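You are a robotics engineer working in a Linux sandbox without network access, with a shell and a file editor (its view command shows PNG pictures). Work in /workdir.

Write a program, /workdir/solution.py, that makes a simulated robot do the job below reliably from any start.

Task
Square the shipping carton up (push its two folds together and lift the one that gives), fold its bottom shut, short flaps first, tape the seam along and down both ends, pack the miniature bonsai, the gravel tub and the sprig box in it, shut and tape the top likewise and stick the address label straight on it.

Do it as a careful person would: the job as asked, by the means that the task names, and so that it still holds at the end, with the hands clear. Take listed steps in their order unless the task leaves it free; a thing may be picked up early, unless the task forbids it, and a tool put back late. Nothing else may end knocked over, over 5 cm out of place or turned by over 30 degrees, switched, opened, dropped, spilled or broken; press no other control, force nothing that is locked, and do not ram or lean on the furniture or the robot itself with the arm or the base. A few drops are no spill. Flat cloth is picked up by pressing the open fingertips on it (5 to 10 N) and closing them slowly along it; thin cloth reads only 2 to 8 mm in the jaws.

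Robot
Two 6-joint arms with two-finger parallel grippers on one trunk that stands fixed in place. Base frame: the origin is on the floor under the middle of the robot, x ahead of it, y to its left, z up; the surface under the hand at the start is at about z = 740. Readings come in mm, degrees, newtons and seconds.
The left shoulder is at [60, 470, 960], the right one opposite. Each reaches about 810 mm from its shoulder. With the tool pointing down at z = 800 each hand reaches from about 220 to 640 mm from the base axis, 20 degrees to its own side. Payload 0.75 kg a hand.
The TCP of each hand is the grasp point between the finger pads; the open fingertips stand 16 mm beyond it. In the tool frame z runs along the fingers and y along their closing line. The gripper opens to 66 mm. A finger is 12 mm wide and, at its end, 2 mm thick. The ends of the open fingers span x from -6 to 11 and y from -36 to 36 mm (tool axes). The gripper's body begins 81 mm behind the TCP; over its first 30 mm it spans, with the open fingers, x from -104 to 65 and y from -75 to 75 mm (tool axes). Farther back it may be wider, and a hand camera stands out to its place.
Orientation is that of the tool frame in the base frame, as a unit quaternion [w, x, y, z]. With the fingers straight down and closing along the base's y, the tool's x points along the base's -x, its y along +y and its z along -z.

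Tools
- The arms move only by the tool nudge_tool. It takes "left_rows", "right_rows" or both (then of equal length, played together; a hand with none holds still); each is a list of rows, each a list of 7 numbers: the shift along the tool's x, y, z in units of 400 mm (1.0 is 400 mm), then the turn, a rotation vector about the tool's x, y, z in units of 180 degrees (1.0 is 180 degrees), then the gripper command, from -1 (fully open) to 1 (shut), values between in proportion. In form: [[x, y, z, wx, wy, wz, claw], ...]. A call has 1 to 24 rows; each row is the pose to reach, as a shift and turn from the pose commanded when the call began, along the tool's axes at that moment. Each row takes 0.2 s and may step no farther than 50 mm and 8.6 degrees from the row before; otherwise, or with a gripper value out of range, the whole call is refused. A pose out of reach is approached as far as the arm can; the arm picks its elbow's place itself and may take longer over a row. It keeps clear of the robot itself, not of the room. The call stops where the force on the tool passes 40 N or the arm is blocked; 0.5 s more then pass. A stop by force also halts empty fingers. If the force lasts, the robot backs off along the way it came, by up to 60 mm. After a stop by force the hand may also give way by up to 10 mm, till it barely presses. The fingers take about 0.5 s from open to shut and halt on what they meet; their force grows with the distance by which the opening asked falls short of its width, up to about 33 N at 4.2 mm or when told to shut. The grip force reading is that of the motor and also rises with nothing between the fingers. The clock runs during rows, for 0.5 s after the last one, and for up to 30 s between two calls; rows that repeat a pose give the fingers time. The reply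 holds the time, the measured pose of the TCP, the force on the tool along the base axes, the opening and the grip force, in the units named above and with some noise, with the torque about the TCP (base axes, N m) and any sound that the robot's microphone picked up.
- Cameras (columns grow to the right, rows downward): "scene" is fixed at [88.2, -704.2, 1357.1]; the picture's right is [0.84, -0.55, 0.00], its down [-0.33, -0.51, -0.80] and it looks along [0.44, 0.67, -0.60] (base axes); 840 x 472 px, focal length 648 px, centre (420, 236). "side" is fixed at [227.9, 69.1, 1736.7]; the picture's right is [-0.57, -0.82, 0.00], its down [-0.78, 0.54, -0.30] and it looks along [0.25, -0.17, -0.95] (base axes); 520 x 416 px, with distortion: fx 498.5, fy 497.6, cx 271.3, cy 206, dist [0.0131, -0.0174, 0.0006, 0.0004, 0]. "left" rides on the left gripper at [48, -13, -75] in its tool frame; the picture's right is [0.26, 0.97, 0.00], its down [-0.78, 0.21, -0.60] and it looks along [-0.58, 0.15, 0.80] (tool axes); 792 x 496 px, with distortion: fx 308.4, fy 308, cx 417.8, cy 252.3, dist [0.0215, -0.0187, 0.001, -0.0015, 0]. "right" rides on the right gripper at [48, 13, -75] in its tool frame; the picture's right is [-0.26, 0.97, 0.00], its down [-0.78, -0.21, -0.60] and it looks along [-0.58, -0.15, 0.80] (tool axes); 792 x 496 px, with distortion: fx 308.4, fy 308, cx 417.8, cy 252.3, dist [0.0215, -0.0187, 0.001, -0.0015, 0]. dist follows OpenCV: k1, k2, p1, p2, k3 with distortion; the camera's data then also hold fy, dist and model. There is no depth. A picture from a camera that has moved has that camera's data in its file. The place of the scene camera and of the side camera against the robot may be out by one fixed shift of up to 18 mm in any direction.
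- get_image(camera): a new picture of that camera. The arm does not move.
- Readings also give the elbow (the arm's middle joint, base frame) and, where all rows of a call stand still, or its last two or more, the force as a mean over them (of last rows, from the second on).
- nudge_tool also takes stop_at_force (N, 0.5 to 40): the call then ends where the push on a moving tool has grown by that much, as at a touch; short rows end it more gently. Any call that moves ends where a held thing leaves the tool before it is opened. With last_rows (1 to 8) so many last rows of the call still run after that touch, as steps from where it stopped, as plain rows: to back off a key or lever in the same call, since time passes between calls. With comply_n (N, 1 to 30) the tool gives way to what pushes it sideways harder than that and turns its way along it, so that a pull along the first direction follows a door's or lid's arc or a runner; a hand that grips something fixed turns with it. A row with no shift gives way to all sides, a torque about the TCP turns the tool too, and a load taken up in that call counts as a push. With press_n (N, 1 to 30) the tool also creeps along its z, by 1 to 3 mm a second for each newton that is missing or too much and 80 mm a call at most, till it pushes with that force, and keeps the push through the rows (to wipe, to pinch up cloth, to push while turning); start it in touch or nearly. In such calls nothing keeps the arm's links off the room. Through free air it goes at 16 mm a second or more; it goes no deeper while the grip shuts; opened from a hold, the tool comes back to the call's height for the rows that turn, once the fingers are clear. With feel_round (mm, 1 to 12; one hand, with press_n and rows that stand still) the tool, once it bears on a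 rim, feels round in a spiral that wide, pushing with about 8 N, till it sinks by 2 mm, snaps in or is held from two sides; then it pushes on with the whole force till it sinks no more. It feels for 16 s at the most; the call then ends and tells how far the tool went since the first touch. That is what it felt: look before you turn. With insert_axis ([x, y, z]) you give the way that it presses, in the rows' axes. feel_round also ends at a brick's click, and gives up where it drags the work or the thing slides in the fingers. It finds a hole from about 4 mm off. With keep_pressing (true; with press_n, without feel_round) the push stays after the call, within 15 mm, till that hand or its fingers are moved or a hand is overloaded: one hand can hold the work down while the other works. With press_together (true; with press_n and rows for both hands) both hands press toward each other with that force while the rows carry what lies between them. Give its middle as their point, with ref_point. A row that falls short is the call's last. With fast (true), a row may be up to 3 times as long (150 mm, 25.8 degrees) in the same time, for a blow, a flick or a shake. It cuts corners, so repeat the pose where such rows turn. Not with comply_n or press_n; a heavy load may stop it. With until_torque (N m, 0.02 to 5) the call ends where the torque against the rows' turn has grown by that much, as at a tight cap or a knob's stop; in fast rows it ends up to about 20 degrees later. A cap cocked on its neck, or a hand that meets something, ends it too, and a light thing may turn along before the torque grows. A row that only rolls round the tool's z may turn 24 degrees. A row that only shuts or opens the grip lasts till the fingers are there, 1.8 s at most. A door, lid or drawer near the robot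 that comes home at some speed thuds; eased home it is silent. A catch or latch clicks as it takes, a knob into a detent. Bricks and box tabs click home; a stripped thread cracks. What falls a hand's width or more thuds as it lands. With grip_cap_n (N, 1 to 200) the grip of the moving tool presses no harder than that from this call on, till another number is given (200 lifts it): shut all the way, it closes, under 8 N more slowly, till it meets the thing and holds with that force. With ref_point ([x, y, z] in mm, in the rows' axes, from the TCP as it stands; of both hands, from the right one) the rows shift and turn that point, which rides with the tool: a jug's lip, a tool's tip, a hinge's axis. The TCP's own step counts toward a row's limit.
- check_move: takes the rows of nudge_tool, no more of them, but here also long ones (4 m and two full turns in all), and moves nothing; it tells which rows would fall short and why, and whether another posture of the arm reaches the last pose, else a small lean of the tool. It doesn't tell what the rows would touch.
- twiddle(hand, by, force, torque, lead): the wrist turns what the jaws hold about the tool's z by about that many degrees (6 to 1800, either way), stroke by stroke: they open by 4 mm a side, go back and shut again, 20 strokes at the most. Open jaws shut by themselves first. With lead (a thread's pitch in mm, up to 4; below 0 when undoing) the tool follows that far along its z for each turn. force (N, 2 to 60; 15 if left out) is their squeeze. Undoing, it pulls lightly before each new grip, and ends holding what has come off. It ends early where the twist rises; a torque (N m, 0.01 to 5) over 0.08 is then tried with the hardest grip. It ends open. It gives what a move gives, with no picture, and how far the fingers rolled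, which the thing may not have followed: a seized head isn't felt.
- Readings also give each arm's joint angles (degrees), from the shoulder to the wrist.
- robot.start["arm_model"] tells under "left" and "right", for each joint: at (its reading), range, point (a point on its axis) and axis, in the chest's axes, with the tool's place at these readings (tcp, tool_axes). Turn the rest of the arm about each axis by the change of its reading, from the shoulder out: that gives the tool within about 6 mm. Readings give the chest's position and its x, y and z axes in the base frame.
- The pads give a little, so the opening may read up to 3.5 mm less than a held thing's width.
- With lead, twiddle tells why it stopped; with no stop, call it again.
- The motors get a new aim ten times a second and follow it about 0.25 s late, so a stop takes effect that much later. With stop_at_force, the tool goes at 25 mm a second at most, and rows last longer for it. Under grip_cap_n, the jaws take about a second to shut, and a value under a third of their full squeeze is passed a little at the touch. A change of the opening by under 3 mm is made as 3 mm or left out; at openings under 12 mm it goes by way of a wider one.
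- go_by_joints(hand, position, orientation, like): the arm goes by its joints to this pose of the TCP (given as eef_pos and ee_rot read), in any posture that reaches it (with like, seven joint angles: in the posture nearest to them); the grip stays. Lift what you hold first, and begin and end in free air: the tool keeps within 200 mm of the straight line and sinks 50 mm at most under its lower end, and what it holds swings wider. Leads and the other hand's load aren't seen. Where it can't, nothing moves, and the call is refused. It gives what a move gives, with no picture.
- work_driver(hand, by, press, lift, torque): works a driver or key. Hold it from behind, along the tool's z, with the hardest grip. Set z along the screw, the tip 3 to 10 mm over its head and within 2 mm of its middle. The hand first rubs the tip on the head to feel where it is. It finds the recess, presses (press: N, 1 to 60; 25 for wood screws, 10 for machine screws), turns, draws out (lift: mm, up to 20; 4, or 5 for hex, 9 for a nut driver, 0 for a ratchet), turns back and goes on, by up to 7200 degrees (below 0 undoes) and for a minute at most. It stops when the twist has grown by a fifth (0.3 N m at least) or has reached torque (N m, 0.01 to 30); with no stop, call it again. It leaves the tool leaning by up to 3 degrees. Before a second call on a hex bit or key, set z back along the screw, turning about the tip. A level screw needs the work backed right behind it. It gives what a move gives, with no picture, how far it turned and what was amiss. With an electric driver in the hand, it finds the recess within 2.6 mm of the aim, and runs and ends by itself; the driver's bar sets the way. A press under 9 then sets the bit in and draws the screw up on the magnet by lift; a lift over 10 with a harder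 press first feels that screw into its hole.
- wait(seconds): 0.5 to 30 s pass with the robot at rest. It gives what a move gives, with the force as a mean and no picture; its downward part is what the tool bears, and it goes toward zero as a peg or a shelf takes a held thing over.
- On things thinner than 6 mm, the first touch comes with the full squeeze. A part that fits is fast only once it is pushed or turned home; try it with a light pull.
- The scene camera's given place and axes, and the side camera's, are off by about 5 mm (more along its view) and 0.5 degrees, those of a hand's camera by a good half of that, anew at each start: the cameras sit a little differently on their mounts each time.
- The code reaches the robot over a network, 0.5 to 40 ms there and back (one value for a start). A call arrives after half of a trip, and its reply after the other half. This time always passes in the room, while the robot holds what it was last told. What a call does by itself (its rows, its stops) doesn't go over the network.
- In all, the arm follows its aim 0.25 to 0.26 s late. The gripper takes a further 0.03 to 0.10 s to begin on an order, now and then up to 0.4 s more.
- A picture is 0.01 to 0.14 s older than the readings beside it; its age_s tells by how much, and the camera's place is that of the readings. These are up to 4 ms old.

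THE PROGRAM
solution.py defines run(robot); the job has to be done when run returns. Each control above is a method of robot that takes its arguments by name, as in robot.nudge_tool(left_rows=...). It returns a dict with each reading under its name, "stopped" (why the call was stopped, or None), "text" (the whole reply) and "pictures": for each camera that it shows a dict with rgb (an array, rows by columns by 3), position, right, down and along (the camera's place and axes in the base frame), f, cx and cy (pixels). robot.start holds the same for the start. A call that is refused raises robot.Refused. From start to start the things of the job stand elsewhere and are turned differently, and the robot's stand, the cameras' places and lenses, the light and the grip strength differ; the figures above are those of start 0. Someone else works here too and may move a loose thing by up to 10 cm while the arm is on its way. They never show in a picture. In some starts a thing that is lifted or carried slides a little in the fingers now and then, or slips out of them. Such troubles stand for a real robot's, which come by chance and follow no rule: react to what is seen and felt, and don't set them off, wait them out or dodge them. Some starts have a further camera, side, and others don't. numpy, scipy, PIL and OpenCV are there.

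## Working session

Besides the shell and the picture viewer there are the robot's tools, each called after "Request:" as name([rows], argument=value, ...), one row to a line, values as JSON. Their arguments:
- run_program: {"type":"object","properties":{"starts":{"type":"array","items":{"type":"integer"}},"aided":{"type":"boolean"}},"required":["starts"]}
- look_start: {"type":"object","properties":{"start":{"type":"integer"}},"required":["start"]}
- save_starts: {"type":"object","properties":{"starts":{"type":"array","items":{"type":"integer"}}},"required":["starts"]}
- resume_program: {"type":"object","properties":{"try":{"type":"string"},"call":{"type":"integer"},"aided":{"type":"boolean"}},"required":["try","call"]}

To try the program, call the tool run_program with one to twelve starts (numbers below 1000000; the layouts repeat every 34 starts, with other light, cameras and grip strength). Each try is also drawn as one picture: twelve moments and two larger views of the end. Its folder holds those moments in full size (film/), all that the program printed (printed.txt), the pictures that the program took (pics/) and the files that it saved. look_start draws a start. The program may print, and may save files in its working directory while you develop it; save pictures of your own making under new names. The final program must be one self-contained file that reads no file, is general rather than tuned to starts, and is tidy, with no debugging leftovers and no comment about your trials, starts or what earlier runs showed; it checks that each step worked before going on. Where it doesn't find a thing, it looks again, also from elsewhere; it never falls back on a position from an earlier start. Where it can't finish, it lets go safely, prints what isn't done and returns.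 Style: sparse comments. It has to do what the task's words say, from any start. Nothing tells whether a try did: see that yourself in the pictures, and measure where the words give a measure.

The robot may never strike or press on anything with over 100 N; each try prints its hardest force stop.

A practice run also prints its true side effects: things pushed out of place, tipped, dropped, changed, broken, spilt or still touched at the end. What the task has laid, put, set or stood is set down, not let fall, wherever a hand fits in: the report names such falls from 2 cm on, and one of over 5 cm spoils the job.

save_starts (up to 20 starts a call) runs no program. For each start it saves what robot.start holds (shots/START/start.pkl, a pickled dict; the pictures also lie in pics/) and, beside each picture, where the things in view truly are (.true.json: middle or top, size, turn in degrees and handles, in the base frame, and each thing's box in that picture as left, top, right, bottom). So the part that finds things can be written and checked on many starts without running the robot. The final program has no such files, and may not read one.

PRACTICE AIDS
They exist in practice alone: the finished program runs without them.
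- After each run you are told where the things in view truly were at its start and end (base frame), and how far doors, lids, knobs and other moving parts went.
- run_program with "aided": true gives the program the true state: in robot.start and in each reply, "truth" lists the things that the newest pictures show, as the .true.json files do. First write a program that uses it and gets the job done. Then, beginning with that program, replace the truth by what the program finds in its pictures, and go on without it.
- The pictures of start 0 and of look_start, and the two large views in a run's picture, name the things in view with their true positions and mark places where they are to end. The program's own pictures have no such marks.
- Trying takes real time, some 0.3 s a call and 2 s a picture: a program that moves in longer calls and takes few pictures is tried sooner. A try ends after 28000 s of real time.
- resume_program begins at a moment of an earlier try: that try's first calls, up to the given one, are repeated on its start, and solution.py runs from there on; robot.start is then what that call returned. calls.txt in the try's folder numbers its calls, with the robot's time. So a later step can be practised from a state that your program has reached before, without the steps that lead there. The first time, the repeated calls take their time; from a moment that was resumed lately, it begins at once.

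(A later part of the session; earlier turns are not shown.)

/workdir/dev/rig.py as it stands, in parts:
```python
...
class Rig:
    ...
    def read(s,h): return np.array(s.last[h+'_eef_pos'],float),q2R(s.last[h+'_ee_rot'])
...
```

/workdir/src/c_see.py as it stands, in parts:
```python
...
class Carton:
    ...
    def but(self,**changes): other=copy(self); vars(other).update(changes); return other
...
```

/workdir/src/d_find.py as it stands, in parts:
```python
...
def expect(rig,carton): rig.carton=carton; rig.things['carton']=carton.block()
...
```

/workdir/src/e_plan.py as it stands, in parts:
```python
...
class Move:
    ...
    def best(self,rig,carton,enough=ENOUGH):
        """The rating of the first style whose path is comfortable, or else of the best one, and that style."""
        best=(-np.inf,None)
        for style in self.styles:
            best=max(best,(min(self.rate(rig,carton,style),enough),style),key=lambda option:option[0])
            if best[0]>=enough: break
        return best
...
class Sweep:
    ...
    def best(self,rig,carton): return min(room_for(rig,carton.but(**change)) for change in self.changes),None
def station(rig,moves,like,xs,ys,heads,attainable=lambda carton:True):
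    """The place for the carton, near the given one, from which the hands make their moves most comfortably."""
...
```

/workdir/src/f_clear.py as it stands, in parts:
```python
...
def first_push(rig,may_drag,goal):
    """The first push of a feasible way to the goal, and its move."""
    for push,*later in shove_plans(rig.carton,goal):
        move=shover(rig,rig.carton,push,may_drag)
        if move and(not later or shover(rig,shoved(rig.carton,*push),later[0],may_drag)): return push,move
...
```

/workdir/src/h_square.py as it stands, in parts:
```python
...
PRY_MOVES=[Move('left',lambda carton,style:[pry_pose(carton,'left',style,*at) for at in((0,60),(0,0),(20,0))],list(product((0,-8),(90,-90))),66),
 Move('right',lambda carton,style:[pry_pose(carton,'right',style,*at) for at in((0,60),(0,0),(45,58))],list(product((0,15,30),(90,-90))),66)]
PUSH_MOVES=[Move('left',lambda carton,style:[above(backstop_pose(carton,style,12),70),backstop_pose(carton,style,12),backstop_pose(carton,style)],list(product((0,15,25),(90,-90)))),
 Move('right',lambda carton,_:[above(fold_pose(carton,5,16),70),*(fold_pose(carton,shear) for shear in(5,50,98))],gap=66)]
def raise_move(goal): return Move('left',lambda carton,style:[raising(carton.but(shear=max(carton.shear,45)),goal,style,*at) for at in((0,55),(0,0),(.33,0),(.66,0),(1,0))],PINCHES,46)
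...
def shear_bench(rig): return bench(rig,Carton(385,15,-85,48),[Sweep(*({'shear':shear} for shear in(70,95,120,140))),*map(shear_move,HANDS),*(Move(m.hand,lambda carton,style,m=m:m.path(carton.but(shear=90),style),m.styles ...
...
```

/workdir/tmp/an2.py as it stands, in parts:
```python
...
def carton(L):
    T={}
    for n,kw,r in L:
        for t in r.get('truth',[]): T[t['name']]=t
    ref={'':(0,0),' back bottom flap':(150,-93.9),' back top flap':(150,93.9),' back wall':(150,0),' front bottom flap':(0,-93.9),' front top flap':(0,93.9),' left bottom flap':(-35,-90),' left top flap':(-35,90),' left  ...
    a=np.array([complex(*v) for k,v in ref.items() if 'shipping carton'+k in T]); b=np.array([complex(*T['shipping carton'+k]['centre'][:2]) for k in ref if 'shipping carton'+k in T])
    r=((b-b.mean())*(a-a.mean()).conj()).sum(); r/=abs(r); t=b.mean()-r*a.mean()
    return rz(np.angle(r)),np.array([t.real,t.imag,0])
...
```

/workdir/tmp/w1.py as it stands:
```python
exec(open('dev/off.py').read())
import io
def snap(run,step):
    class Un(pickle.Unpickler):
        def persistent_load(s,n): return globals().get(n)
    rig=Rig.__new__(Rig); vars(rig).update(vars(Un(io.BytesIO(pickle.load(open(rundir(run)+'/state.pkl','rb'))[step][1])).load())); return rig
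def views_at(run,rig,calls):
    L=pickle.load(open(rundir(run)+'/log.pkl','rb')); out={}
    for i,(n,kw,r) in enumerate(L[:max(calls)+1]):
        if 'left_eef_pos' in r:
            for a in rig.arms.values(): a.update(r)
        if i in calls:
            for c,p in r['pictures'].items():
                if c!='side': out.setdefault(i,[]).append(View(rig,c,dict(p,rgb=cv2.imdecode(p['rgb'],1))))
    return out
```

```bash
cd /workdir && ./out 121 '.' 150 | head -50
```

```text
# runs/121_start90
== 2 open the carton #95
95 station <385,15,-85.0 s48.0 0,0,0,0> 47 34,10,10,10,10,10,10,10,10
95 station <480,-170,-95.0 s2.0L 0,0,0,0> 11.1 4.9,7.1,6.4,5.4,10
100 track 3 <359,-122,-101.6 s1.8L 0,0,0,0> 99 0.5 |T 357,-119 y-101 t0 lw2
100 shove right 0,39,6.5 False,95,0 <345,-159,-95.0 s1.8L 0,0,0,0>
111 track 3 <350,-147,-96.1 s2.2L 0,0,0,0> 99 0.7 |T 347,-144 y-96 t0 lw2
111 station <480,-170,-95.0 s2.2L 0,0,0,0> 11.1 7.1,4.9,6.4,5.4,10
115 track 3 <350,-147,-96.1 s1.9L 0,0,0,0> 99 0.5 |T 347,-144 y-96 t0 lw2
115 shove right 0,11.3,1.1 False,80,0 <347,-158,-95.0 s1.9L 0,0,0,0>
121 track 3 <346,-158,-94.9 s1.8L 0,0,0,0> 99 0.5 |T 344,-155 y-94 t0 lw2
121 station <480,-170,-95.0 s1.8L 0,0,0,0> 11.1 4.9,7.1,6.4,5.4,10
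126 track 3 <347,-157,-94.8 s2.3L 0,0,0,0> 99 0.9 |T lw2
126 shove right 90,134,-0.1 False,110,180 <480,-169,-94.9 s2.3L 0,0,0,0>
132 track 3 <480,-168,-91.5 s2.3L 0,0,0,0> 98 0.6 |T 477,-165 y-91 t0 lw2
132 station <480,-155,-95.0 s2.3L 0,0,0,0> 12.5 6.3,4.3,5.9,5.4,10
136 track 3 <480,-169,-91.5 s2.0L 0,0,0,0> 96 0.7 |T 477,-165 y-91 t0 
136 shove right 180,13.2,-3.5 False,80,0 <485,-156,-95.0 s2.0L 0,0,0,0>
144 track 3 <490,-158,-96.0 s2.8L 0,0,0,0> 93 0.6 |T 486,-153 y-96 t0 
144 station <480,-170,-95.0 s2.8L 0,0,0,0> 11.1 4.9,7.1,6.4,5.4,10
150 track 3 <490,-156,-96.0 s2.2L 0,0,0,0> 96 0.9 |T 486,-153 y-96 t0 lw2
150 shove right 0,12.9,1 False,110,0 <488,-169,-95.0 s2.2L 0,0,0,0>
159 track 3 <489,-168,-94.8 s2.2L 0,0,0,0> 100 0.9 |T 485,-165 y-95 t0 lw2
159 station <489,-168,-94.8 s2.2L 0,0,0,0> 1.8 4.6,-1.1,5.8,5.4,10
165 track 3 <487,-169,-94.8 s1.8L 0,0,0,0> 95 0.5 |T 485,-165 y-95 t0 lw2
171 floor left=0 right=-2.1 l:0.6,-2.3,7.1 r:1.1,-1.8,5
174 in l:0.4,0.1,3.1
175 pin 9
182 track 3 <497,-170,-97.2 s1.8L 0,0,0,0> 98 0.5 |T 493,-167 y-97 t0 lw2
182 station <385,15,-85.0 s48.0 0,0,0,0> 47 34,10,10,10,10,10,10,10,10
182 station <480,-170,-95.0 s1.8L 0,0,0,0> 11.1 4.9,7.1,6.4,5.4,10
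188 track 3 <497,-170,-97.2 s2.1L 0,0,0,0> 97 0.6 |T 493,-167 y-97 t0 lw2
188 shove right 0,8,2.2 False,110,0 <493,-177,-95.0 s2.1L 0,0,0,0>
196 track 3 <493,-178,-95.4 s2.2L 0,0,0,0> 95 0.6 |T 489,-175 y-95 t0 lw2
196 station <493,-178,-95.4 s2.2L 0,0,0,0> -1.1 2.3,0.1,5.6,5.4,10
196 station <385,15,-85.0 s48.0 0,0,0,0> 47 34,10,10,10,10,10,10,10,10
196 station <493,-178,-95.4 s2.2L 0,0,0,0> -1.1 2.3,0.1,5.6,5.4,10
203 track 3 <492,-178,-95.3 s1.7L 0,0,0,0> 96 0.5 |T 489,-175 y-95 t0 lw2
207 floor left=-0.3 right=-2.2 l:1.1,-3,6.8 r:1.4,-1.6,4.8
213 in l:-2.3,-1.2,2.7
214 pin 5
215 pin 3.5
217 slide -2 0.8,7.6,0.1
218 under r:2.3,-3.8,2.8
220 lifted l:1.5,-3.7,8.5 r:-0.5,-2.9,-2.3 |T 496,-175 y-97 t2 kb-2 fb-2 lw19 rb3
229 track 3 <499,-177,-96.0 s5.7L 0,0,0,0> 94 0.6 |T 496,-173 y-96 t0 kb-1 lw6 rb1
229 station <385,15,-85.0 s48.0 0,0,0,0> 47 34,10,10,10,10,10,10,10,10
229 station <480,-200,-95.0 s5.7L 0,0,0,0> 9.2 -0.5,7.1,1.8,5.4,10
234 track 3 <499,-176,-96.3 s6.1L 0,0,0,0> 96 0.5 |T 496,-173 y-96 t0 kb-1 lw6 rb1
234 shove right 0,25,1 False,110,0 <495,-201,-95.3 s6.1L 0,0,0,0>
```

```bash
cd /workdir && ./bd && cat > tmp/t2.py <<'E'
exec(open('/workdir/tmp/w1.py').read())
import time
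rig=snap('119_start90',2); rig['right'].margin=24; expect(rig,rig.carton.but(x=344,y=-159,head=-97.2))
moves=[*PRY_MOVES,*PUSH_MOVES,raise_move(shear_bench(rig))]
for may_drag in(False,True):
    t=time.time()
    try:
        goal=station(rig,moves,rig.carton,range(420,556,15),range(-200,-19,15),range(-105,-69,5),partial(first_push,rig,may_drag)); p,m=first_push(rig,may_drag,goal); print(may_drag,goal.x,goal.y,goal.head,p,m.hand,m.best(rig,rig.carton))
    except Trouble as e: print(may_drag,e)
    print(time.time()-t)
E
python3 tmp/t2.py 2>&1 | tail
```

```text
False there is no room for the carton
95.05829358100891
True 480 -170 -95 (90, np.float64(139.34595756314238), 2.200000000000003) right (10.0, (True, 80, 0))
3.9907758235931396
```

Request:
run_program(starts=[103,124,128,100,101,102,104,105,106,107,108,109], aided=true)

```text
start 103: the program ran to its end; ended at 1297 s after 1109 calls; force stops 0; side effects: none; picture: runs/122_start103/film.png
truly, at the start (base frame, mm): shipping carton middle [423.0, -92.0, 742.0], turned -95.0 degrees; miniature bonsai middle [360.0, 124.0, 783.0], turned -84.0 degrees; shipping carton inside top [374.0, -87.0, 818.0], turned -95.0 degrees; gravel tub middle [374.0, 203.0, 771.0], turned 100.0 degrees; sprig box middle [256.0, 223.0, 757.0], turned -91.0 degrees; address label middle [505.0, 170.0, 815.0], turned -90.0 degrees; shipping carton front bottom flap middle [330.0, -84.0, 742.0], turned to 0.0 degrees (shut 90.0, open 0.0); shipping carton left bottom flap middle [337.0, -49.0, 748.0], turned to 0.0 degrees (shut 90.0, open 0.0); shipping carton left wall middle [426.0, -57.0, 748.0], turned to 2.0 degrees (shut 90.0, open 0.0); shipping carton back bottom flap middle [316.0,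 -233.0, 751.0], turned to 0.0 degrees (shut 90.0, open 0.0); shipping carton back wall middle [410.0, -241.0, 751.0], turned to 178.0 degrees (shut 90.0, open 0.0); shipping carton left top flap middle [516.0, -65.0, 748.0], turned to 0.0 degrees (shut 90.0, open 0.0); shipping carton front top flap middle [517.0, -100.0, 742.0], turned to 0.0 degrees (shut 90.0, open 0.0); shipping carton back top flap middle [503.0, -249.0, 751.0], turned to 0.0 degrees (shut 90.0, open 0.0); label feeder middle [531.0, 170.0, 777.0], turned -90.0 degrees
truly, at the end (base frame, mm): shipping carton middle [433.0, -119.0, 797.0], turned -49.0 degrees; miniature bonsai middle [389.0, -180.0, 788.0], turned 98.0 degrees; shipping carton inside top [376.0, -170.0, 748.0], turned -49.0 degrees; gravel tub middle [428.0, -228.0, 778.0], turned -90.0 degrees; sprig box middle [335.0, -126.0, 765.0], turned -52.0 degrees; address label middle [358.0, -182.0, 855.0], turned -139.0 degrees; shipping carton right top flap middle [424.0, -226.0, 849.0], turned to 90.0 degrees (shut 90.0, open 0.0); shipping carton back top flap middle [347.0, -196.0, 853.0], turned to 90.3 degrees (shut 90.0, open 0.0); red tape gun middle [418.0, -507.0, 769.0], turned 9.0 degrees; shipping carton back wall middle [318.0, -222.0, 797.0], turned to 90.6 degrees (shut 90.0, open 0.0); shipping carton right wall middle [449.0, -255.0, 797.0], turned to 89.4 degrees (shut 90.0, open 0.0); shipping carton front top flap middle [405.0, -145.0, 853.0], turned to 90.2 degrees (shut 90.0, open 0.0); shipping carton left top flap middle [328.0, -115.0, 849.0], turned to 90.0 degrees (shut 90.0, open 0.0); shipping carton back bottom flap middle [347.0, -196.0, 742.0], turned to 90.0 degrees (shut 90.0, open 0.0);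 shipping carton front bottom flap middle [405.0, -145.0, 742.0], turned to 90.0 degrees (shut 90.0, open 0.0); label feeder middle [531.0, 170.0, 777.0], turned -90.0 degrees
truly, parts that move: shipping carton front bottom flap turns from 90 (shut) to 0 (open) degrees: 0 at the start, -4 to 90.3 on the way, 90 at the end; shipping carton left bottom flap turns from 90 (shut) to 0 (open) degrees: 0 at the start, 0 to 141.3 on the way, 89.7 at the end; shipping carton left wall turns from 90 (shut) to 0 (open) degrees: 2 at the start, 2 to 134.3 on the way, 89.4 at the end; shipping carton back bottom flap turns from 90 (shut) to 0 (open) degrees: 0 at the start, -6.2 to 90.3 on the way, 90 at the end; shipping carton back wall turns from 90 (shut) to 0 (open) degrees: 178 at the start, 45.7 to 178 on the way, 90.6 at the end; shipping carton left top flap turns from 90 (shut) to 0 (open) degrees: 0 at the start, 0 to 140.7 on the way, 90 at the end; shipping carton front top flap turns from 90 (shut) to 0 (open) degrees: 0 at the start, -45.4 to 90.3 on the way, 90.2 at the end; shipping carton back top flap turns from 90 (shut) to 0 (open) degrees: 0 at the start, -45.2 to 90.3 on the way, 90.3 at the end

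start 124: the program ran to its end; ended at 1357 s after 1146 calls; force stops 0; side effects: none; picture: runs/122_start124/film.png
truly, at the start (base frame, mm): shipping carton middle [357.0, -119.0, 742.0], turned -101.0 degrees; miniature bonsai middle [310.0, 230.0, 783.0], turned -176.0 degrees; shipping carton inside top [308.0, -109.0, 818.0], turned -101.0 degrees; gravel tub middle [318.0, 88.0, 771.0], turned -7.0 degrees; sprig box middle [412.0, 191.0, 757.0], turned -7.0 degrees; address label middle [557.0, 115.0, 815.0], turned -105.0 degrees; shipping carton left bottom flap middle [275.0, -67.0, 748.0], turned to 0.0 degrees (shut 90.0, open 0.0); shipping carton front bottom flap middle [265.0, -101.0, 742.0], turned to 0.0 degrees (shut 90.0, open 0.0); shipping carton left wall middle [363.0, -84.0, 748.0], turned to 2.0 degrees (shut 90.0, open 0.0); shipping carton back bottom flap middle [236.0, -248.0, 751.0], turned to 0.0 degrees (shut 90.0, open 0.0); shipping carton left top flap middle [452.0, -102.0, 748.0], turned to 0.0 degrees (shut 90.0, open 0.0); shipping carton back wall middle [328.0, -266.0, 751.0], turned to 178.0 degrees (shut 90.0, open 0.0); shipping carton front top flap middle [449.0, -137.0, 742.0], turned to 0.0 degrees (shut 90.0, open 0.0); shipping carton right bottom flap middle [233.0, -283.0, 744.0], turned to -0.0 degrees (shut 90.0, open 0.0); shipping carton right wall middle [321.0, -301.0, 744.0], turned to 2.0 degrees (shut 90.0, open 0.0); label feeder middle [582.0, 108.0, 777.0], turned -105.0 degrees
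truly, at the end (base frame, mm): shipping carton middle [431.0, -112.0, 797.0], turned -48.0 degrees; miniature bonsai middle [384.0, -174.0, 788.0], turned -132.0 degrees; shipping carton inside top [374.0, -164.0, 748.0], turned -48.0 degrees; gravel tub middle [431.0, -223.0, 778.0], turned 82.0 degrees; sprig box middle [332.0, -121.0, 765.0], turned -49.0 degrees; address label middle [359.0, -177.0, 855.0], turned -138.0 degrees; shipping carton right top flap middle [424.0, -219.0, 849.0], turned to 90.0 degrees (shut 90.0, open 0.0); shipping carton back top flap middle [347.0, -191.0, 853.0], turned to 90.3 degrees (shut 90.0, open 0.0); shipping carton back wall middle [318.0, -217.0, 797.0], turned to 90.6 degrees (shut 90.0, open 0.0); shipping carton right wall middle [450.0, -247.0, 797.0], turned to 89.4 degrees (shut 90.0, open 0.0); red tape gun middle [402.0, -582.0, 769.0], turned 17.0 degrees; shipping carton front top flap middle [403.0, -138.0, 853.0], turned to 90.2 degrees (shut 90.0, open 0.0); shipping carton left top flap middle [325.0, -110.0, 849.0], turned to 90.0 degrees (shut 90.0, open 0.0); shipping carton back bottom flap middle [347.0, -191.0, 742.0], turned to 90.0 degrees (shut 90.0, open 0.0); shipping carton front bottom flap middle [403.0, -138.0, 742.0], turned to 90.0 degrees (shut 90.0, open 0.0); shipping carton left wall middle [299.0, -82.0, 797.0], turned to 89.4 degrees (shut 90.0, open 0.0)
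truly, parts that move: shipping carton left bottom flap turns from 90 (shut) to 0 (open) degrees: 0 at the start, 0 to 141 on the way, 89.7 at the end; shipping carton front bottom flap turns from 90 (shut) to 0 (open) degrees: 0 at the start, -4.1 to 90.3 on the way, 90 at the end; shipping carton left wall turns from 90 (shut) to 0 (open) degrees: 2 at the start, 2 to 135 on the way, 89.4 at the end; shipping carton back bottom flap turns from 90 (shut) to 0 (open) degrees: 0 at the start, -4.1 to 90.3 on the way, 90 at the end; shipping carton left top flap turns from 90 (shut) to 0 (open) degrees: 0 at the start, 0 to 141.1 on the way, 90 at the end; shipping carton back wall turns from 90 (shut) to 0 (open) degrees: 178 at the start, 45 to 178 on the way, 90.6 at the end; shipping carton front top flap turns from 90 (shut) to 0 (open) degrees: 0 at the start, -45.4 to 90.3 on the way, 90.2 at the end; shipping carton right bottom flap turns from 90 (shut) to 0 (open) degrees: -0 at the start, -2.3 to 141.3 on the way, 89.7 at the end

start 128: the program ran to its end; ended at 1314 s after 1105 calls; force stops 0; side effects: none; picture: runs/122_start128/film.png
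truly, at the start (base frame, mm): shipping carton middle [536.0, -219.0, 742.0], turned -94.0 degrees; miniature bonsai middle [299.0, -10.0, 783.0], turned 30.0 degrees; shipping carton inside top [486.0, -216.0, 818.0], turned -94.0 degrees; gravel tub middle [360.0, 81.0, 771.0], turned 124.0 degrees; sprig box middle [495.0, -29.0, 757.0], turned -11.0 degrees; address label middle [547.0, 102.0, 815.0], turned -93.0 degrees; shipping carton front bottom flap middle [442.0, -213.0, 742.0], turned to 0.0 degrees (shut 90.0, open 0.0); shipping carton back bottom flap middle [433.0, -363.0, 751.0], turned to 0.0 degrees (shut 90.0, open 0.0); shipping carton left bottom flap middle [448.0, -179.0, 748.0], turned to 0.0 degrees (shut 90.0, open 0.0); label feeder middle [573.0, 101.0, 777.0], turned -93.0 degrees; shipping carton back wall middle [526.0, -369.0, 751.0], turned to 178.0 degrees (shut 90.0, open 0.0); shipping carton left wall middle [538.0, -184.0, 748.0], turned to 2.0 degrees (shut 90.0, open 0.0); shipping carton left top flap middle [628.0, -190.0, 748.0], turned to 0.0 degrees (shut 90.0, open 0.0); shipping carton front top flap middle [630.0, -226.0, 742.0], turned to 0.0 degrees (shut 90.0, open 0.0); shipping carton back top flap middle [620.0, -375.0, 751.0], turned to 0.0 degrees (shut 90.0, open 0.0); red tape gun middle [526.0, -583.0, 769.0], turned 12.0 degrees
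truly, at the end (base frame, mm): shipping carton middle [442.0, -116.0, 797.0], turned -48.0 degrees; miniature bonsai middle [394.0, -178.0, 788.0], turned 114.0 degrees; shipping carton inside top [385.0, -168.0, 748.0], turned -48.0 degrees; gravel tub middle [437.0, -225.0, 778.0], turned -77.0 degrees; sprig box middle [342.0, -123.0, 765.0], turned -48.0 degrees; address label middle [368.0, -177.0, 855.0], turned -138.0 degrees; shipping carton right top flap middle [435.0, -224.0, 849.0], turned to 90.0 degrees (shut 90.0, open 0.0); shipping carton back top flap middle [358.0, -196.0, 853.0], turned to 90.3 degrees (shut 90.0, open 0.0); shipping carton back wall middle [329.0, -221.0, 797.0], turned to 90.8 degrees (shut 90.0, open 0.0); shipping carton right wall middle [461.0, -252.0, 797.0], turned to 89.2 degrees (shut 90.0, open 0.0); shipping carton front top flap middle [414.0, -142.0, 853.0], turned to 90.2 degrees (shut 90.0, open 0.0); shipping carton left top flap middle [336.0, -114.0, 849.0], turned to 90.0 degrees (shut 90.0, open 0.0); shipping carton back bottom flap middle [358.0, -196.0, 742.0], turned to 90.0 degrees (shut 90.0, open 0.0); red tape gun middle [532.0, -582.0, 769.0], turned 12.0 degrees; shipping carton front bottom flap middle [414.0, -142.0, 742.0], turned to 90.0 degrees (shut 90.0, open 0.0); shipping carton left wall middle [310.0, -86.0, 797.0], turned to 89.2 degrees (shut 90.0, open 0.0)
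truly, parts that move: shipping carton front bottom flap turns from 90 (shut) to 0 (open) degrees: 0 at the start, -2.1 to 90.3 on the way, 90 at the end; shipping carton back bottom flap turns from 90 (shut) to 0 (open) degrees: 0 at the start, -4.9 to 90.1 on the way, 90 at the end; shipping carton left bottom flap turns from 90 (shut) to 0 (open) degrees: 0 at the start, 0 to 141 on the way, 89.7 at the end; shipping carton back wall turns from 90 (shut) to 0 (open) degrees: 178 at the start, 45.2 to 178 on the way, 90.8 at the end; shipping carton left wall turns from 90 (shut) to 0 (open) degrees: 2 at the start, 2 to 134.8 on the way, 89.2 at the end; shipping carton left top flap turns from 90 (shut) to 0 (open) degrees: 0 at the start, 0 to 141.4 on the way, 90 at the end; shipping carton front top flap turns from 90 (shut) to 0 (open) degrees: 0 at the start, -44.9 to 90.3 on the way, 90.2 at the end; shipping carton back top flap turns from 90 (shut) to 0 (open) degrees: 0 at the start, -44.5 to 90.3 on the way, 90.3 at the end

start 100: the program ran to its end; ended at 1299 s after 1073 calls; force stops 0; side effects: none; picture: runs/122_start100/film.png
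truly, at the start (base frame, mm): miniature bonsai middle [324.0, -3.0, 783.0], turned -133.0 degrees; shipping carton inside top [494.0, -199.0, 818.0], turned -82.0 degrees; gravel tub middle [474.0, 196.0, 771.0], turned -79.0 degrees; sprig box middle [419.0, 4.0, 757.0], turned 110.0 degrees; address label middle [578.0, 82.0, 815.0], turned -74.0 degrees; shipping carton left bottom flap middle [450.0, -169.0, 748.0], turned to 0.0 degrees (shut 90.0, open 0.0); shipping carton front bottom flap middle [451.0, -205.0, 742.0], turned to 0.0 degrees (shut 90.0, open 0.0); shipping carton back bottom flap middle [471.0, -353.0, 751.0], turned to 0.0 degrees (shut 90.0, open 0.0); shipping carton left wall middle [539.0, -157.0, 748.0], turned to 2.0 degrees (shut 90.0, open 0.0); shipping carton right bottom flap middle [480.0, -387.0, 744.0], turned to -0.0 degrees (shut 90.0, open 0.0); shipping carton back wall middle [564.0, -340.0, 751.0], turned to 178.0 degrees (shut 90.0, open 0.0); shipping carton right wall middle [569.0, -375.0, 744.0], turned to 2.0 degrees (shut 90.0, open 0.0); shipping carton left top flap middle [628.0, -145.0, 748.0], turned to 0.0 degrees (shut 90.0, open 0.0); shipping carton front top flap middle [637.0, -179.0, 742.0], turned to 0.0 degrees (shut 90.0, open 0.0); shipping carton back top flap middle [657.0, -327.0, 751.0], turned to 0.0 degrees (shut 90.0, open 0.0); label feeder middle [603.0, 89.0, 777.0], turned -74.0 degrees
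truly, at the end (base frame, mm): miniature bonsai middle [390.0, -181.0, 789.0], turned 45.0 degrees; shipping carton inside top [375.0, -166.0, 748.0], turned -51.0 degrees; gravel tub middle [430.0, -228.0, 778.0], turned 80.0 degrees; sprig box middle [338.0, -124.0, 765.0], turned -51.0 degrees; address label middle [360.0, -178.0, 855.0], turned -141.0 degrees; shipping carton right top flap middle [422.0, -224.0, 849.0], turned to 90.0 degrees (shut 90.0, open 0.0); shipping carton back top flap middle [346.0, -192.0, 853.0], turned to 90.3 degrees (shut 90.0, open 0.0); shipping carton right wall middle [447.0, -254.0, 797.0], turned to 89.4 degrees (shut 90.0, open 0.0); shipping carton back wall middle [317.0, -216.0, 797.0], turned to 90.6 degrees (shut 90.0, open 0.0); shipping carton front top flap middle [405.0, -142.0, 853.0], turned to 90.2 degrees (shut 90.0, open 0.0); red tape gun middle [505.0, -596.0, 769.0], turned 34.0 degrees; shipping carton left top flap middle [329.0, -110.0, 849.0], turned to 90.0 degrees (shut 90.0, open 0.0); shipping carton back bottom flap middle [346.0, -192.0, 742.0], turned to 90.0 degrees (shut 90.0, open 0.0); shipping carton front bottom flap middle [405.0, -142.0, 742.0], turned to 90.0 degrees (shut 90.0, open 0.0); shipping carton left wall middle [305.0, -81.0, 797.0], turned to 89.4 degrees (shut 90.0, open 0.0); shipping carton left bottom flap middle [329.0, -110.0, 745.0], turned to 89.7 degrees (shut 90.0, open 0.0)
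truly, parts that move: shipping carton left bottom flap turns from 90 (shut) to 0 (open) degrees: 0 at the start, 0 to 141.1 on the way, 89.7 at the end; shipping carton front bottom flap turns from 90 (shut) to 0 (open) degrees: 0 at the start, -4 to 90.3 on the way, 90 at the end; shipping carton back bottom flap turns from 90 (shut) to 0 (open) degrees: 0 at the start, -6 to 90.3 on the way, 90 at the end; shipping carton left wall turns from 90 (shut) to 0 (open) degrees: 2 at the start, 2 to 134.8 on the way, 89.4 at the end; shipping carton right bottom flap turns from 90 (shut) to 0 (open) degrees: -0 at the start, -1.6 to 140.8 on the way, 89.7 at the end; shipping carton back wall turns from 90 (shut) to 0 (open) degrees: 178 at the start, 45.2 to 178 on the way, 90.6 at the end; shipping carton right wall turns from 90 (shut) to 0 (open) degrees: 2 at the start, 2 to 134.8 on the way, 89.4 at the end; shipping carton left top flap turns from 90 (shut) to 0 (open) degrees: 0 at the start, 0 to 141.1 on the way, 90 at the end

start 101: the program ran to its end; ended at 1354 s after 1135 calls; force stops 0; side effects: none; picture: runs/122_start101/film.png
truly, at the start (base frame, mm): miniature bonsai middle [438.0, 100.0, 783.0], turned 51.0 degrees; shipping carton inside top [446.0, -94.0, 818.0], turned -96.0 degrees; gravel tub middle [361.0, 270.0, 771.0], turned -2.0 degrees; sprig box middle [332.0, 74.0, 757.0], turned -133.0 degrees; address label middle [558.0, 158.0, 815.0], turned -83.0 degrees; shipping carton front bottom flap middle [402.0, -89.0, 742.0], turned to 0.0 degrees (shut 90.0, open 0.0); shipping carton left bottom flap middle [409.0, -55.0, 748.0], turned to 0.0 degrees (shut 90.0, open 0.0); shipping carton back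 bottom flap middle [386.0, -238.0, 751.0], turned to 0.0 degrees (shut 90.0, open 0.0); shipping carton right bottom flap middle [387.0, -274.0, 744.0], turned to -0.0 degrees (shut 90.0, open 0.0); shipping carton left wall middle [499.0, -64.0, 748.0], turned to 2.0 degrees (shut 90.0, open 0.0); shipping carton back wall middle [480.0, -248.0, 751.0], turned to 178.0 degrees (shut 90.0, open 0.0); shipping carton right wall middle [476.0, -283.0, 744.0], turned to 2.0 degrees (shut 90.0, open 0.0); label feeder middle [584.0, 161.0, 777.0], turned -83.0 degrees; shipping carton left top flap middle [588.0, -73.0, 748.0], turned to 0.0 degrees (shut 90.0, open 0.0); shipping carton front top flap middle [589.0, -108.0, 742.0], turned to 0.0 degrees (shut 90.0, open 0.0); shipping carton back top flap middle [573.0, -258.0, 751.0], turned to 0.0 degrees (shut 90.0, open 0.0)
truly, at the end (base frame, mm): miniature bonsai middle [390.0, -171.0, 786.0], turned -124.0 degrees; gravel tub middle [432.0, -220.0, 778.0], turned 152.0 degrees; sprig box middle [340.0, -118.0, 765.0], turned -52.0 degrees; address label middle [364.0, -178.0, 855.0], turned -140.0 degrees; shipping carton right top flap middle [428.0, -221.0, 849.0], turned to 90.0 degrees (shut 90.0, open 0.0); shipping carton back top flap middle [351.0, -189.0, 853.0], turned to 90.3 degrees (shut 90.0, open 0.0); shipping carton back wall middle [322.0, -214.0, 797.0], turned to 90.5 degrees (shut 90.0, open 0.0); shipping carton right wall middle [452.0, -250.0, 797.0], turned to 89.5 degrees (shut 90.0, open 0.0); red tape gun middle [485.0, -489.0, 769.0], turned 25.0 degrees; shipping carton front top flap middle [410.0, -139.0, 853.0], turned to 90.2 degrees (shut 90.0, open 0.0); shipping carton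 left top flap middle [334.0, -107.0, 849.0], turned to 90.0 degrees (shut 90.0, open 0.0); shipping carton back bottom flap middle [351.0, -189.0, 742.0], turned to 90.0 degrees (shut 90.0, open 0.0); shipping carton front bottom flap middle [410.0, -139.0, 742.0], turned to 90.0 degrees (shut 90.0, open 0.0); shipping carton left wall middle [309.0, -78.0, 797.0], turned to 89.5 degrees (shut 90.0, open 0.0); shipping carton left bottom flap middle [334.0, -107.0, 745.0], turned to 89.7 degrees (shut 90.0, open 0.0); label feeder middle [584.0, 161.0, 777.0], turned -83.0 degrees
truly, parts that move: shipping carton front bottom flap turns from 90 (shut) to 0 (open) degrees: 0 at the start, -3.9 to 90.3 on the way, 90 at the end; shipping carton left bottom flap turns from 90 (shut) to 0 (open) degrees: 0 at the start, -0.1 to 141.3 on the way, 89.7 at the end; shipping carton back bottom flap turns from 90 (shut) to 0 (open) degrees: 0 at the start, -6 to 90.3 on the way, 90 at the end; shipping carton right bottom flap turns from 90 (shut) to 0 (open) degrees: -0 at the start, -1.4 to 140.7 on the way, 89.7 at the end; shipping carton left wall turns from 90 (shut) to 0 (open) degrees: 2 at the start, 2 to 135 on the way, 89.5 at the end; shipping carton back wall turns from 90 (shut) to 0 (open) degrees: 178 at the start, 45 to 178 on the way, 90.5 at the end; shipping carton right wall turns from 90 (shut) to 0 (open) degrees: 2 at the start, 2 to 135 on the way, 89.5 at the end; shipping carton left top flap turns from 90 (shut) to 0 (open) degrees: 0 at the start, 0 to 141.1 on the way, 90 at the end

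start 102: the program ran to its end; ended at 1514 s after 1271 calls; force stops 0; side effects: none; picture: runs/122_start102/film.png
truly, at the start (base frame, mm): shipping carton middle [378.0, -83.0, 742.0], turned -62.0 degrees; miniature bonsai middle [362.0, 198.0, 783.0], turned 145.0 degrees; shipping carton inside top [334.0, -106.0, 818.0], turned -62.0 degrees; gravel tub middle [288.0, 105.0, 771.0], turned -175.0 degrees; sprig box middle [497.0, 205.0, 757.0], turned 128.0 degrees; address label middle [607.0, 208.0, 815.0], turned -89.0 degrees; shipping carton left bottom flap middle [282.0, -94.0, 748.0], turned to 0.0 degrees (shut 90.0, open 0.0); shipping carton left wall middle [361.0, -52.0, 748.0], turned to 2.0 degrees (shut 90.0, open 0.0); shipping carton front bottom flap middle [295.0, -127.0, 742.0], turned to 0.0 degrees (shut 90.0, open 0.0); shipping carton left top flap middle [441.0, -10.0, 748.0], turned to 0.0 degrees (shut 90.0, open 0.0); shipping carton back bottom flap middle [364.0, -260.0, 751.0], turned to 0.0 degrees (shut 90.0, open 0.0); shipping carton back wall middle [447.0, -216.0, 751.0], turned to 178.0 degrees (shut 90.0, open 0.0); shipping carton front top flap middle [461.0, -40.0, 742.0], turned to 0.0 degrees (shut 90.0, open 0.0); label feeder middle [633.0, 208.0, 777.0], turned -89.0 degrees; shipping carton right bottom flap middle [384.0, -289.0, 744.0], turned to -0.0 degrees (shut 90.0, open 0.0); shipping carton right wall middle [464.0, -247.0, 744.0], turned to 2.0 degrees (shut 90.0, open 0.0)
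truly, at the end (base frame, mm): shipping carton middle [437.0, -123.0, 797.0], turned -50.0 degrees; miniature bonsai middle [388.0, -183.0, 788.0], turned -50.0 degrees; shipping carton inside top [379.0, -173.0, 748.0], turned -50.0 degrees; gravel tub middle [432.0, -232.0, 778.0], turned 18.0 degrees; sprig box middle [339.0, -126.0, 765.0], turned 129.0 degrees; address label middle [362.0, -185.0, 855.0], turned -139.0 degrees; shipping carton right top flap middle [427.0, -230.0, 849.0], turned to 90.0 degrees (shut 90.0, open 0.0); shipping carton back top flap middle [350.0, -199.0, 853.0], turned to 90.3 degrees (shut 90.0, open 0.0); shipping carton back wall middle [321.0, -224.0, 797.0], turned to 90.6 degrees (shut 90.0, open 0.0); shipping carton right wall middle [452.0, -259.0, 797.0], turned to 89.4 degrees (shut 90.0, open 0.0); shipping carton front top flap middle [408.0, -148.0, 853.0], turned to 90.2 degrees (shut 90.0, open 0.0); shipping carton left top flap middle [332.0, -118.0, 849.0], turned to 90.0 degrees (shut 90.0, open 0.0); red tape gun middle [552.0, -476.0, 769.0], turned 11.0 degrees; shipping carton back bottom flap middle [350.0, -199.0, 742.0], turned to 90.0 degrees (shut 90.0, open 0.0); shipping carton front bottom flap middle [408.0, -148.0, 742.0], turned to 90.0 degrees (shut 90.0, open 0.0); shipping carton left wall middle [307.0, -89.0, 797.0], turned to 89.4 degrees (shut 90.0, open 0.0)
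truly, parts that move: shipping carton left bottom flap turns from 90 (shut) to 0 (open) degrees: 0 at the start, 0 to 141.4 on the way, 89.7 at the end; shipping carton left wall turns from 90 (shut) to 0 (open) degrees: 2 at the start, 2 to 133.1 on the way, 89.4 at the end; shipping carton front bottom flap turns from 90 (shut) to 0 (open) degrees: 0 at the start, -3.3 to 90.3 on the way, 90 at the end; shipping carton left top flap turns from 90 (shut) to 0 (open) degrees: 0 at the start, 0 to 141 on the way, 90 at the end; shipping carton back bottom flap turns from 90 (shut) to 0 (open) degrees: 0 at the start, -5.7 to 90.3 on the way, 90 at the end; shipping carton back wall turns from 90 (shut) to 0 (open) degrees: 178 at the start, 46.9 to 178 on the way, 90.6 at the end; shipping carton front top flap turns from 90 (shut) to 0 (open) degrees: 0 at the start, -45.3 to 90.3 on the way, 90.2 at the end; shipping carton right bottom flap turns from 90 (shut) to 0 (open) degrees: -0 at the start, -1.8 to 141.1 on the way, 89.7 at the end

start 104: the program ran to its end; ended at 1250 s after 1100 calls; force stops 0; side effects: none; picture: runs/122_start104/film.png
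truly, at the start (base frame, mm): shipping carton middle [450.0, -105.0, 742.0], turned -90.0 degrees; miniature bonsai middle [560.0, 51.0, 783.0], turned 41.0 degrees; shipping carton inside top [400.0, -105.0, 818.0], turned -90.0 degrees; gravel tub middle [445.0, 232.0, 771.0], turned -13.0 degrees; sprig box middle [323.0, 105.0, 757.0], turned -154.0 degrees; address label middle [555.0, 170.0, 815.0], turned -90.0 degrees; shipping carton front bottom flap middle [356.0, -105.0, 742.0], turned to 0.0 degrees (shut 90.0, open 0.0); shipping carton back bottom flap middle [356.0, -255.0, 751.0], turned to 0.0 degrees (shut 90.0, open 0.0); shipping carton left bottom flap middle [360.0, -70.0, 748.0], turned to 0.0 degrees (shut 90.0, open 0.0); shipping carton back wall middle [450.0, -255.0, 751.0], turned to 178.0 degrees (shut 90.0, open 0.0); shipping carton left wall middle [450.0, -70.0, 748.0], turned to 2.0 degrees (shut 90.0, open 0.0); shipping carton right bottom flap middle [360.0, -290.0, 744.0], turned to -0.0 degrees (shut 90.0, open 0.0); shipping carton right wall middle [450.0, -290.0, 744.0], turned to 2.0 degrees (shut 90.0, open 0.0); shipping carton front top flap middle [544.0, -105.0, 742.0], turned to 0.0 degrees (shut 90.0, open 0.0); shipping carton left top flap middle [540.0, -70.0, 748.0], turned to 0.0 degrees (shut 90.0, open 0.0); shipping carton back top flap middle [544.0, -255.0, 751.0], turned to 0.0 degrees (shut 90.0, open 0.0)
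truly, at the end (base frame, mm): shipping carton middle [430.0, -116.0, 797.0], turned -48.0 degrees; miniature bonsai middle [383.0, -175.0, 786.0], turned -100.0 degrees; shipping carton inside top [374.0, -167.0, 748.0], turned -48.0 degrees; gravel tub middle [428.0, -224.0, 778.0], turned 147.0 degrees; sprig box middle [332.0, -122.0, 765.0], turned 130.0 degrees; address label middle [359.0, -180.0, 855.0], turned -138.0 degrees; shipping carton right top flap middle [424.0, -223.0, 849.0], turned to 90.0 degrees (shut 90.0, open 0.0); shipping carton back top flap middle [346.0, -195.0, 853.0], turned to 90.3 degrees (shut 90.0, open 0.0); shipping carton back wall middle [318.0, -220.0, 797.0], turned to 90.5 degrees (shut 90.0, open 0.0); shipping carton right wall middle [449.0, -251.0, 797.0], turned to 89.5 degrees (shut 90.0, open 0.0); red tape gun middle [471.0, -502.0, 769.0], turned 10.0 degrees; shipping carton front top flap middle [402.0, -141.0, 853.0], turned to 90.2 degrees (shut 90.0, open 0.0); shipping carton left top flap middle [325.0, -113.0, 849.0], turned to 90.0 degrees (shut 90.0, open 0.0); shipping carton back bottom flap middle [346.0, -195.0, 742.0], turned to 90.0 degrees (shut 90.0, open 0.0); shipping carton front bottom flap middle [402.0, -141.0, 742.0], turned to 90.0 degrees (shut 90.0, open 0.0); shipping carton left wall middle [299.0, -86.0, 797.0], turned to 89.5 degrees (shut 90.0, open 0.0)
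truly, parts that move: shipping carton front bottom flap turns from 90 (shut) to 0 (open) degrees: 0 at the start, -4.1 to 90.3 on the way, 90 at the end; shipping carton back bottom flap turns from 90 (shut) to 0 (open) degrees: 0 at the start, -4.8 to 90.3 on the way, 90 at the end; shipping carton left bottom flap turns from 90 (shut) to 0 (open) degrees: 0 at the start, 0 to 141.5 on the way, 89.7 at the end; shipping carton back wall turns from 90 (shut) to 0 (open) degrees: 178 at the start, 45.2 to 178 on the way, 90.5 at the end; shipping carton left wall turns from 90 (shut) to 0 (open) degrees: 2 at the start, 2 to 134.8 on the way, 89.5 at the end; shipping carton right bottom flap turns from 90 (shut) to 0 (open) degrees: -0 at the start, -0.7 to 140.9 on the way, 89.7 at the end; shipping carton right wall turns from 90 (shut) to 0 (open) degrees: 2 at the start, 2 to 134.8 on the way, 89.5 at the end; shipping carton front top flap turns from 90 (shut) to 0 (open) degrees: 0 at the start, -44.7 to 90.3 on the way, 90.2 at the end

start 105: the program ran to its end; ended at 1331 s after 1110 calls; force stops 0; side effects: none; picture: runs/122_start105/film.png
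truly, at the start (base frame, mm): shipping carton middle [404.0, -180.0, 742.0], turned -64.0 degrees; miniature bonsai middle [388.0, 240.0, 783.0], turned -116.0 degrees; shipping carton inside top [359.0, -202.0, 818.0], turned -64.0 degrees; gravel tub middle [504.0, 5.0, 771.0], turned 164.0 degrees; sprig box middle [349.0, 26.0, 757.0], turned -28.0 degrees; address label middle [603.0, 113.0, 815.0], turned -83.0 degrees; shipping carton left bottom flap middle [307.0, -188.0, 748.0], turned to 0.0 degrees (shut 90.0, open 0.0); shipping carton front bottom flap middle [319.0, -222.0, 742.0], turned to 0.0 degrees (shut 90.0, open 0.0); shipping carton left wall middle [388.0, -149.0, 748.0], turned to 2.0 degrees (shut 90.0, open 0.0); shipping carton left top flap middle [469.0, -109.0, 748.0], turned to 0.0 degrees (shut 90.0, open 0.0); label feeder middle [629.0, 116.0, 777.0], turned -83.0 degrees; shipping carton front top flap middle [488.0, -139.0, 742.0], turned to 0.0 degrees (shut 90.0, open 0.0); shipping carton back bottom flap middle [385.0, -356.0, 751.0], turned to 0.0 degrees (shut 90.0, open 0.0); shipping carton back wall middle [469.0, -315.0, 751.0], turned to 178.0 degrees (shut 90.0, open 0.0); shipping carton right bottom flap middle [404.0, -386.0, 744.0], turned to -0.0 degrees (shut 90.0, open 0.0); shipping carton right wall middle [485.0, -347.0, 744.0], turned to 2.0 degrees (shut 90.0, open 0.0)
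truly, at the end (base frame, mm): miniature bonsai middle [391.0, -189.0, 788.0], turned 56.0 degrees; shipping carton inside top [381.0, -180.0, 748.0], turned -50.0 degrees; gravel tub middle [434.0, -242.0, 778.0], turned -69.0 degrees; sprig box middle [340.0, -134.0, 765.0], turned -52.0 degrees; address label middle [369.0, -196.0, 855.0], turned -140.0 degrees; shipping carton right top flap middle [429.0, -237.0, 849.0], turned to 89.9 degrees (shut 90.0, open 0.0); shipping carton back top flap middle [352.0, -206.0, 853.0], turned to 90.2 degrees (shut 90.0, open 0.0); shipping carton back wall middle [323.0, -231.0, 797.0], turned to 90.5 degrees (shut 90.0, open 0.0); shipping carton right wall middle [453.0, -266.0, 797.0], turned to 89.5 degrees (shut 90.0, open 0.0); shipping carton front top flap middle [410.0, -155.0, 853.0], turned to 90.2 degrees (shut 90.0, open 0.0); shipping carton left top flap middle [334.0, -124.0, 849.0], turned to 89.9 degrees (shut 90.0, open 0.0); red tape gun middle [479.0, -583.0, 769.0], turned -9.0 degrees; shipping carton back bottom flap middle [352.0, -206.0, 742.0], turned to 90.0 degrees (shut 90.0, open 0.0); shipping carton left wall middle [309.0, -96.0, 797.0], turned to 89.5 degrees (shut 90.0, open 0.0); shipping carton front bottom flap middle [410.0, -155.0, 742.0], turned to 90.0 degrees (shut 90.0, open 0.0); shipping carton left bottom flap middle [334.0, -124.0, 745.0], turned to 89.7 degrees (shut 90.0, open 0.0)
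truly, parts that move: shipping carton left bottom flap turns from 90 (shut) to 0 (open) degrees: 0 at the start, 0 to 141.5 on the way, 89.7 at the end; shipping carton front bottom flap turns from 90 (shut) to 0 (open) degrees: 0 at the start, -1.9 to 90 on the way, 90 at the end; shipping carton left wall turns from 90 (shut) to 0 (open) degrees: 2 at the start, 2 to 135 on the way, 89.5 at the end; shipping carton left top flap turns from 90 (shut) to 0 (open) degrees: 0 at the start, 0 to 141.4 on the way, 89.9 at the end; shipping carton front top flap turns from 90 (shut) to 0 (open) degrees: 0 at the start, -44.9 to 90.3 on the way, 90.2 at the end; shipping carton back bottom flap turns from 90 (shut) to 0 (open) degrees: 0 at the start, -6.2 to 90.3 on the way, 90 at the end; shipping carton back wall turns from 90 (shut) to 0 (open) degrees: 178 at the start, 45 to 178 on the way, 90.5 at the end; shipping carton right bottom flap turns from 90 (shut) to 0 (open) degrees: -0 at the start, -0.1 to 123.3 on the way, 89.7 at the end

start 106: the program ran to its end; ended at 1251 s after 1106 calls; force stops 0; side effects: none; picture: runs/122_start106/film.png
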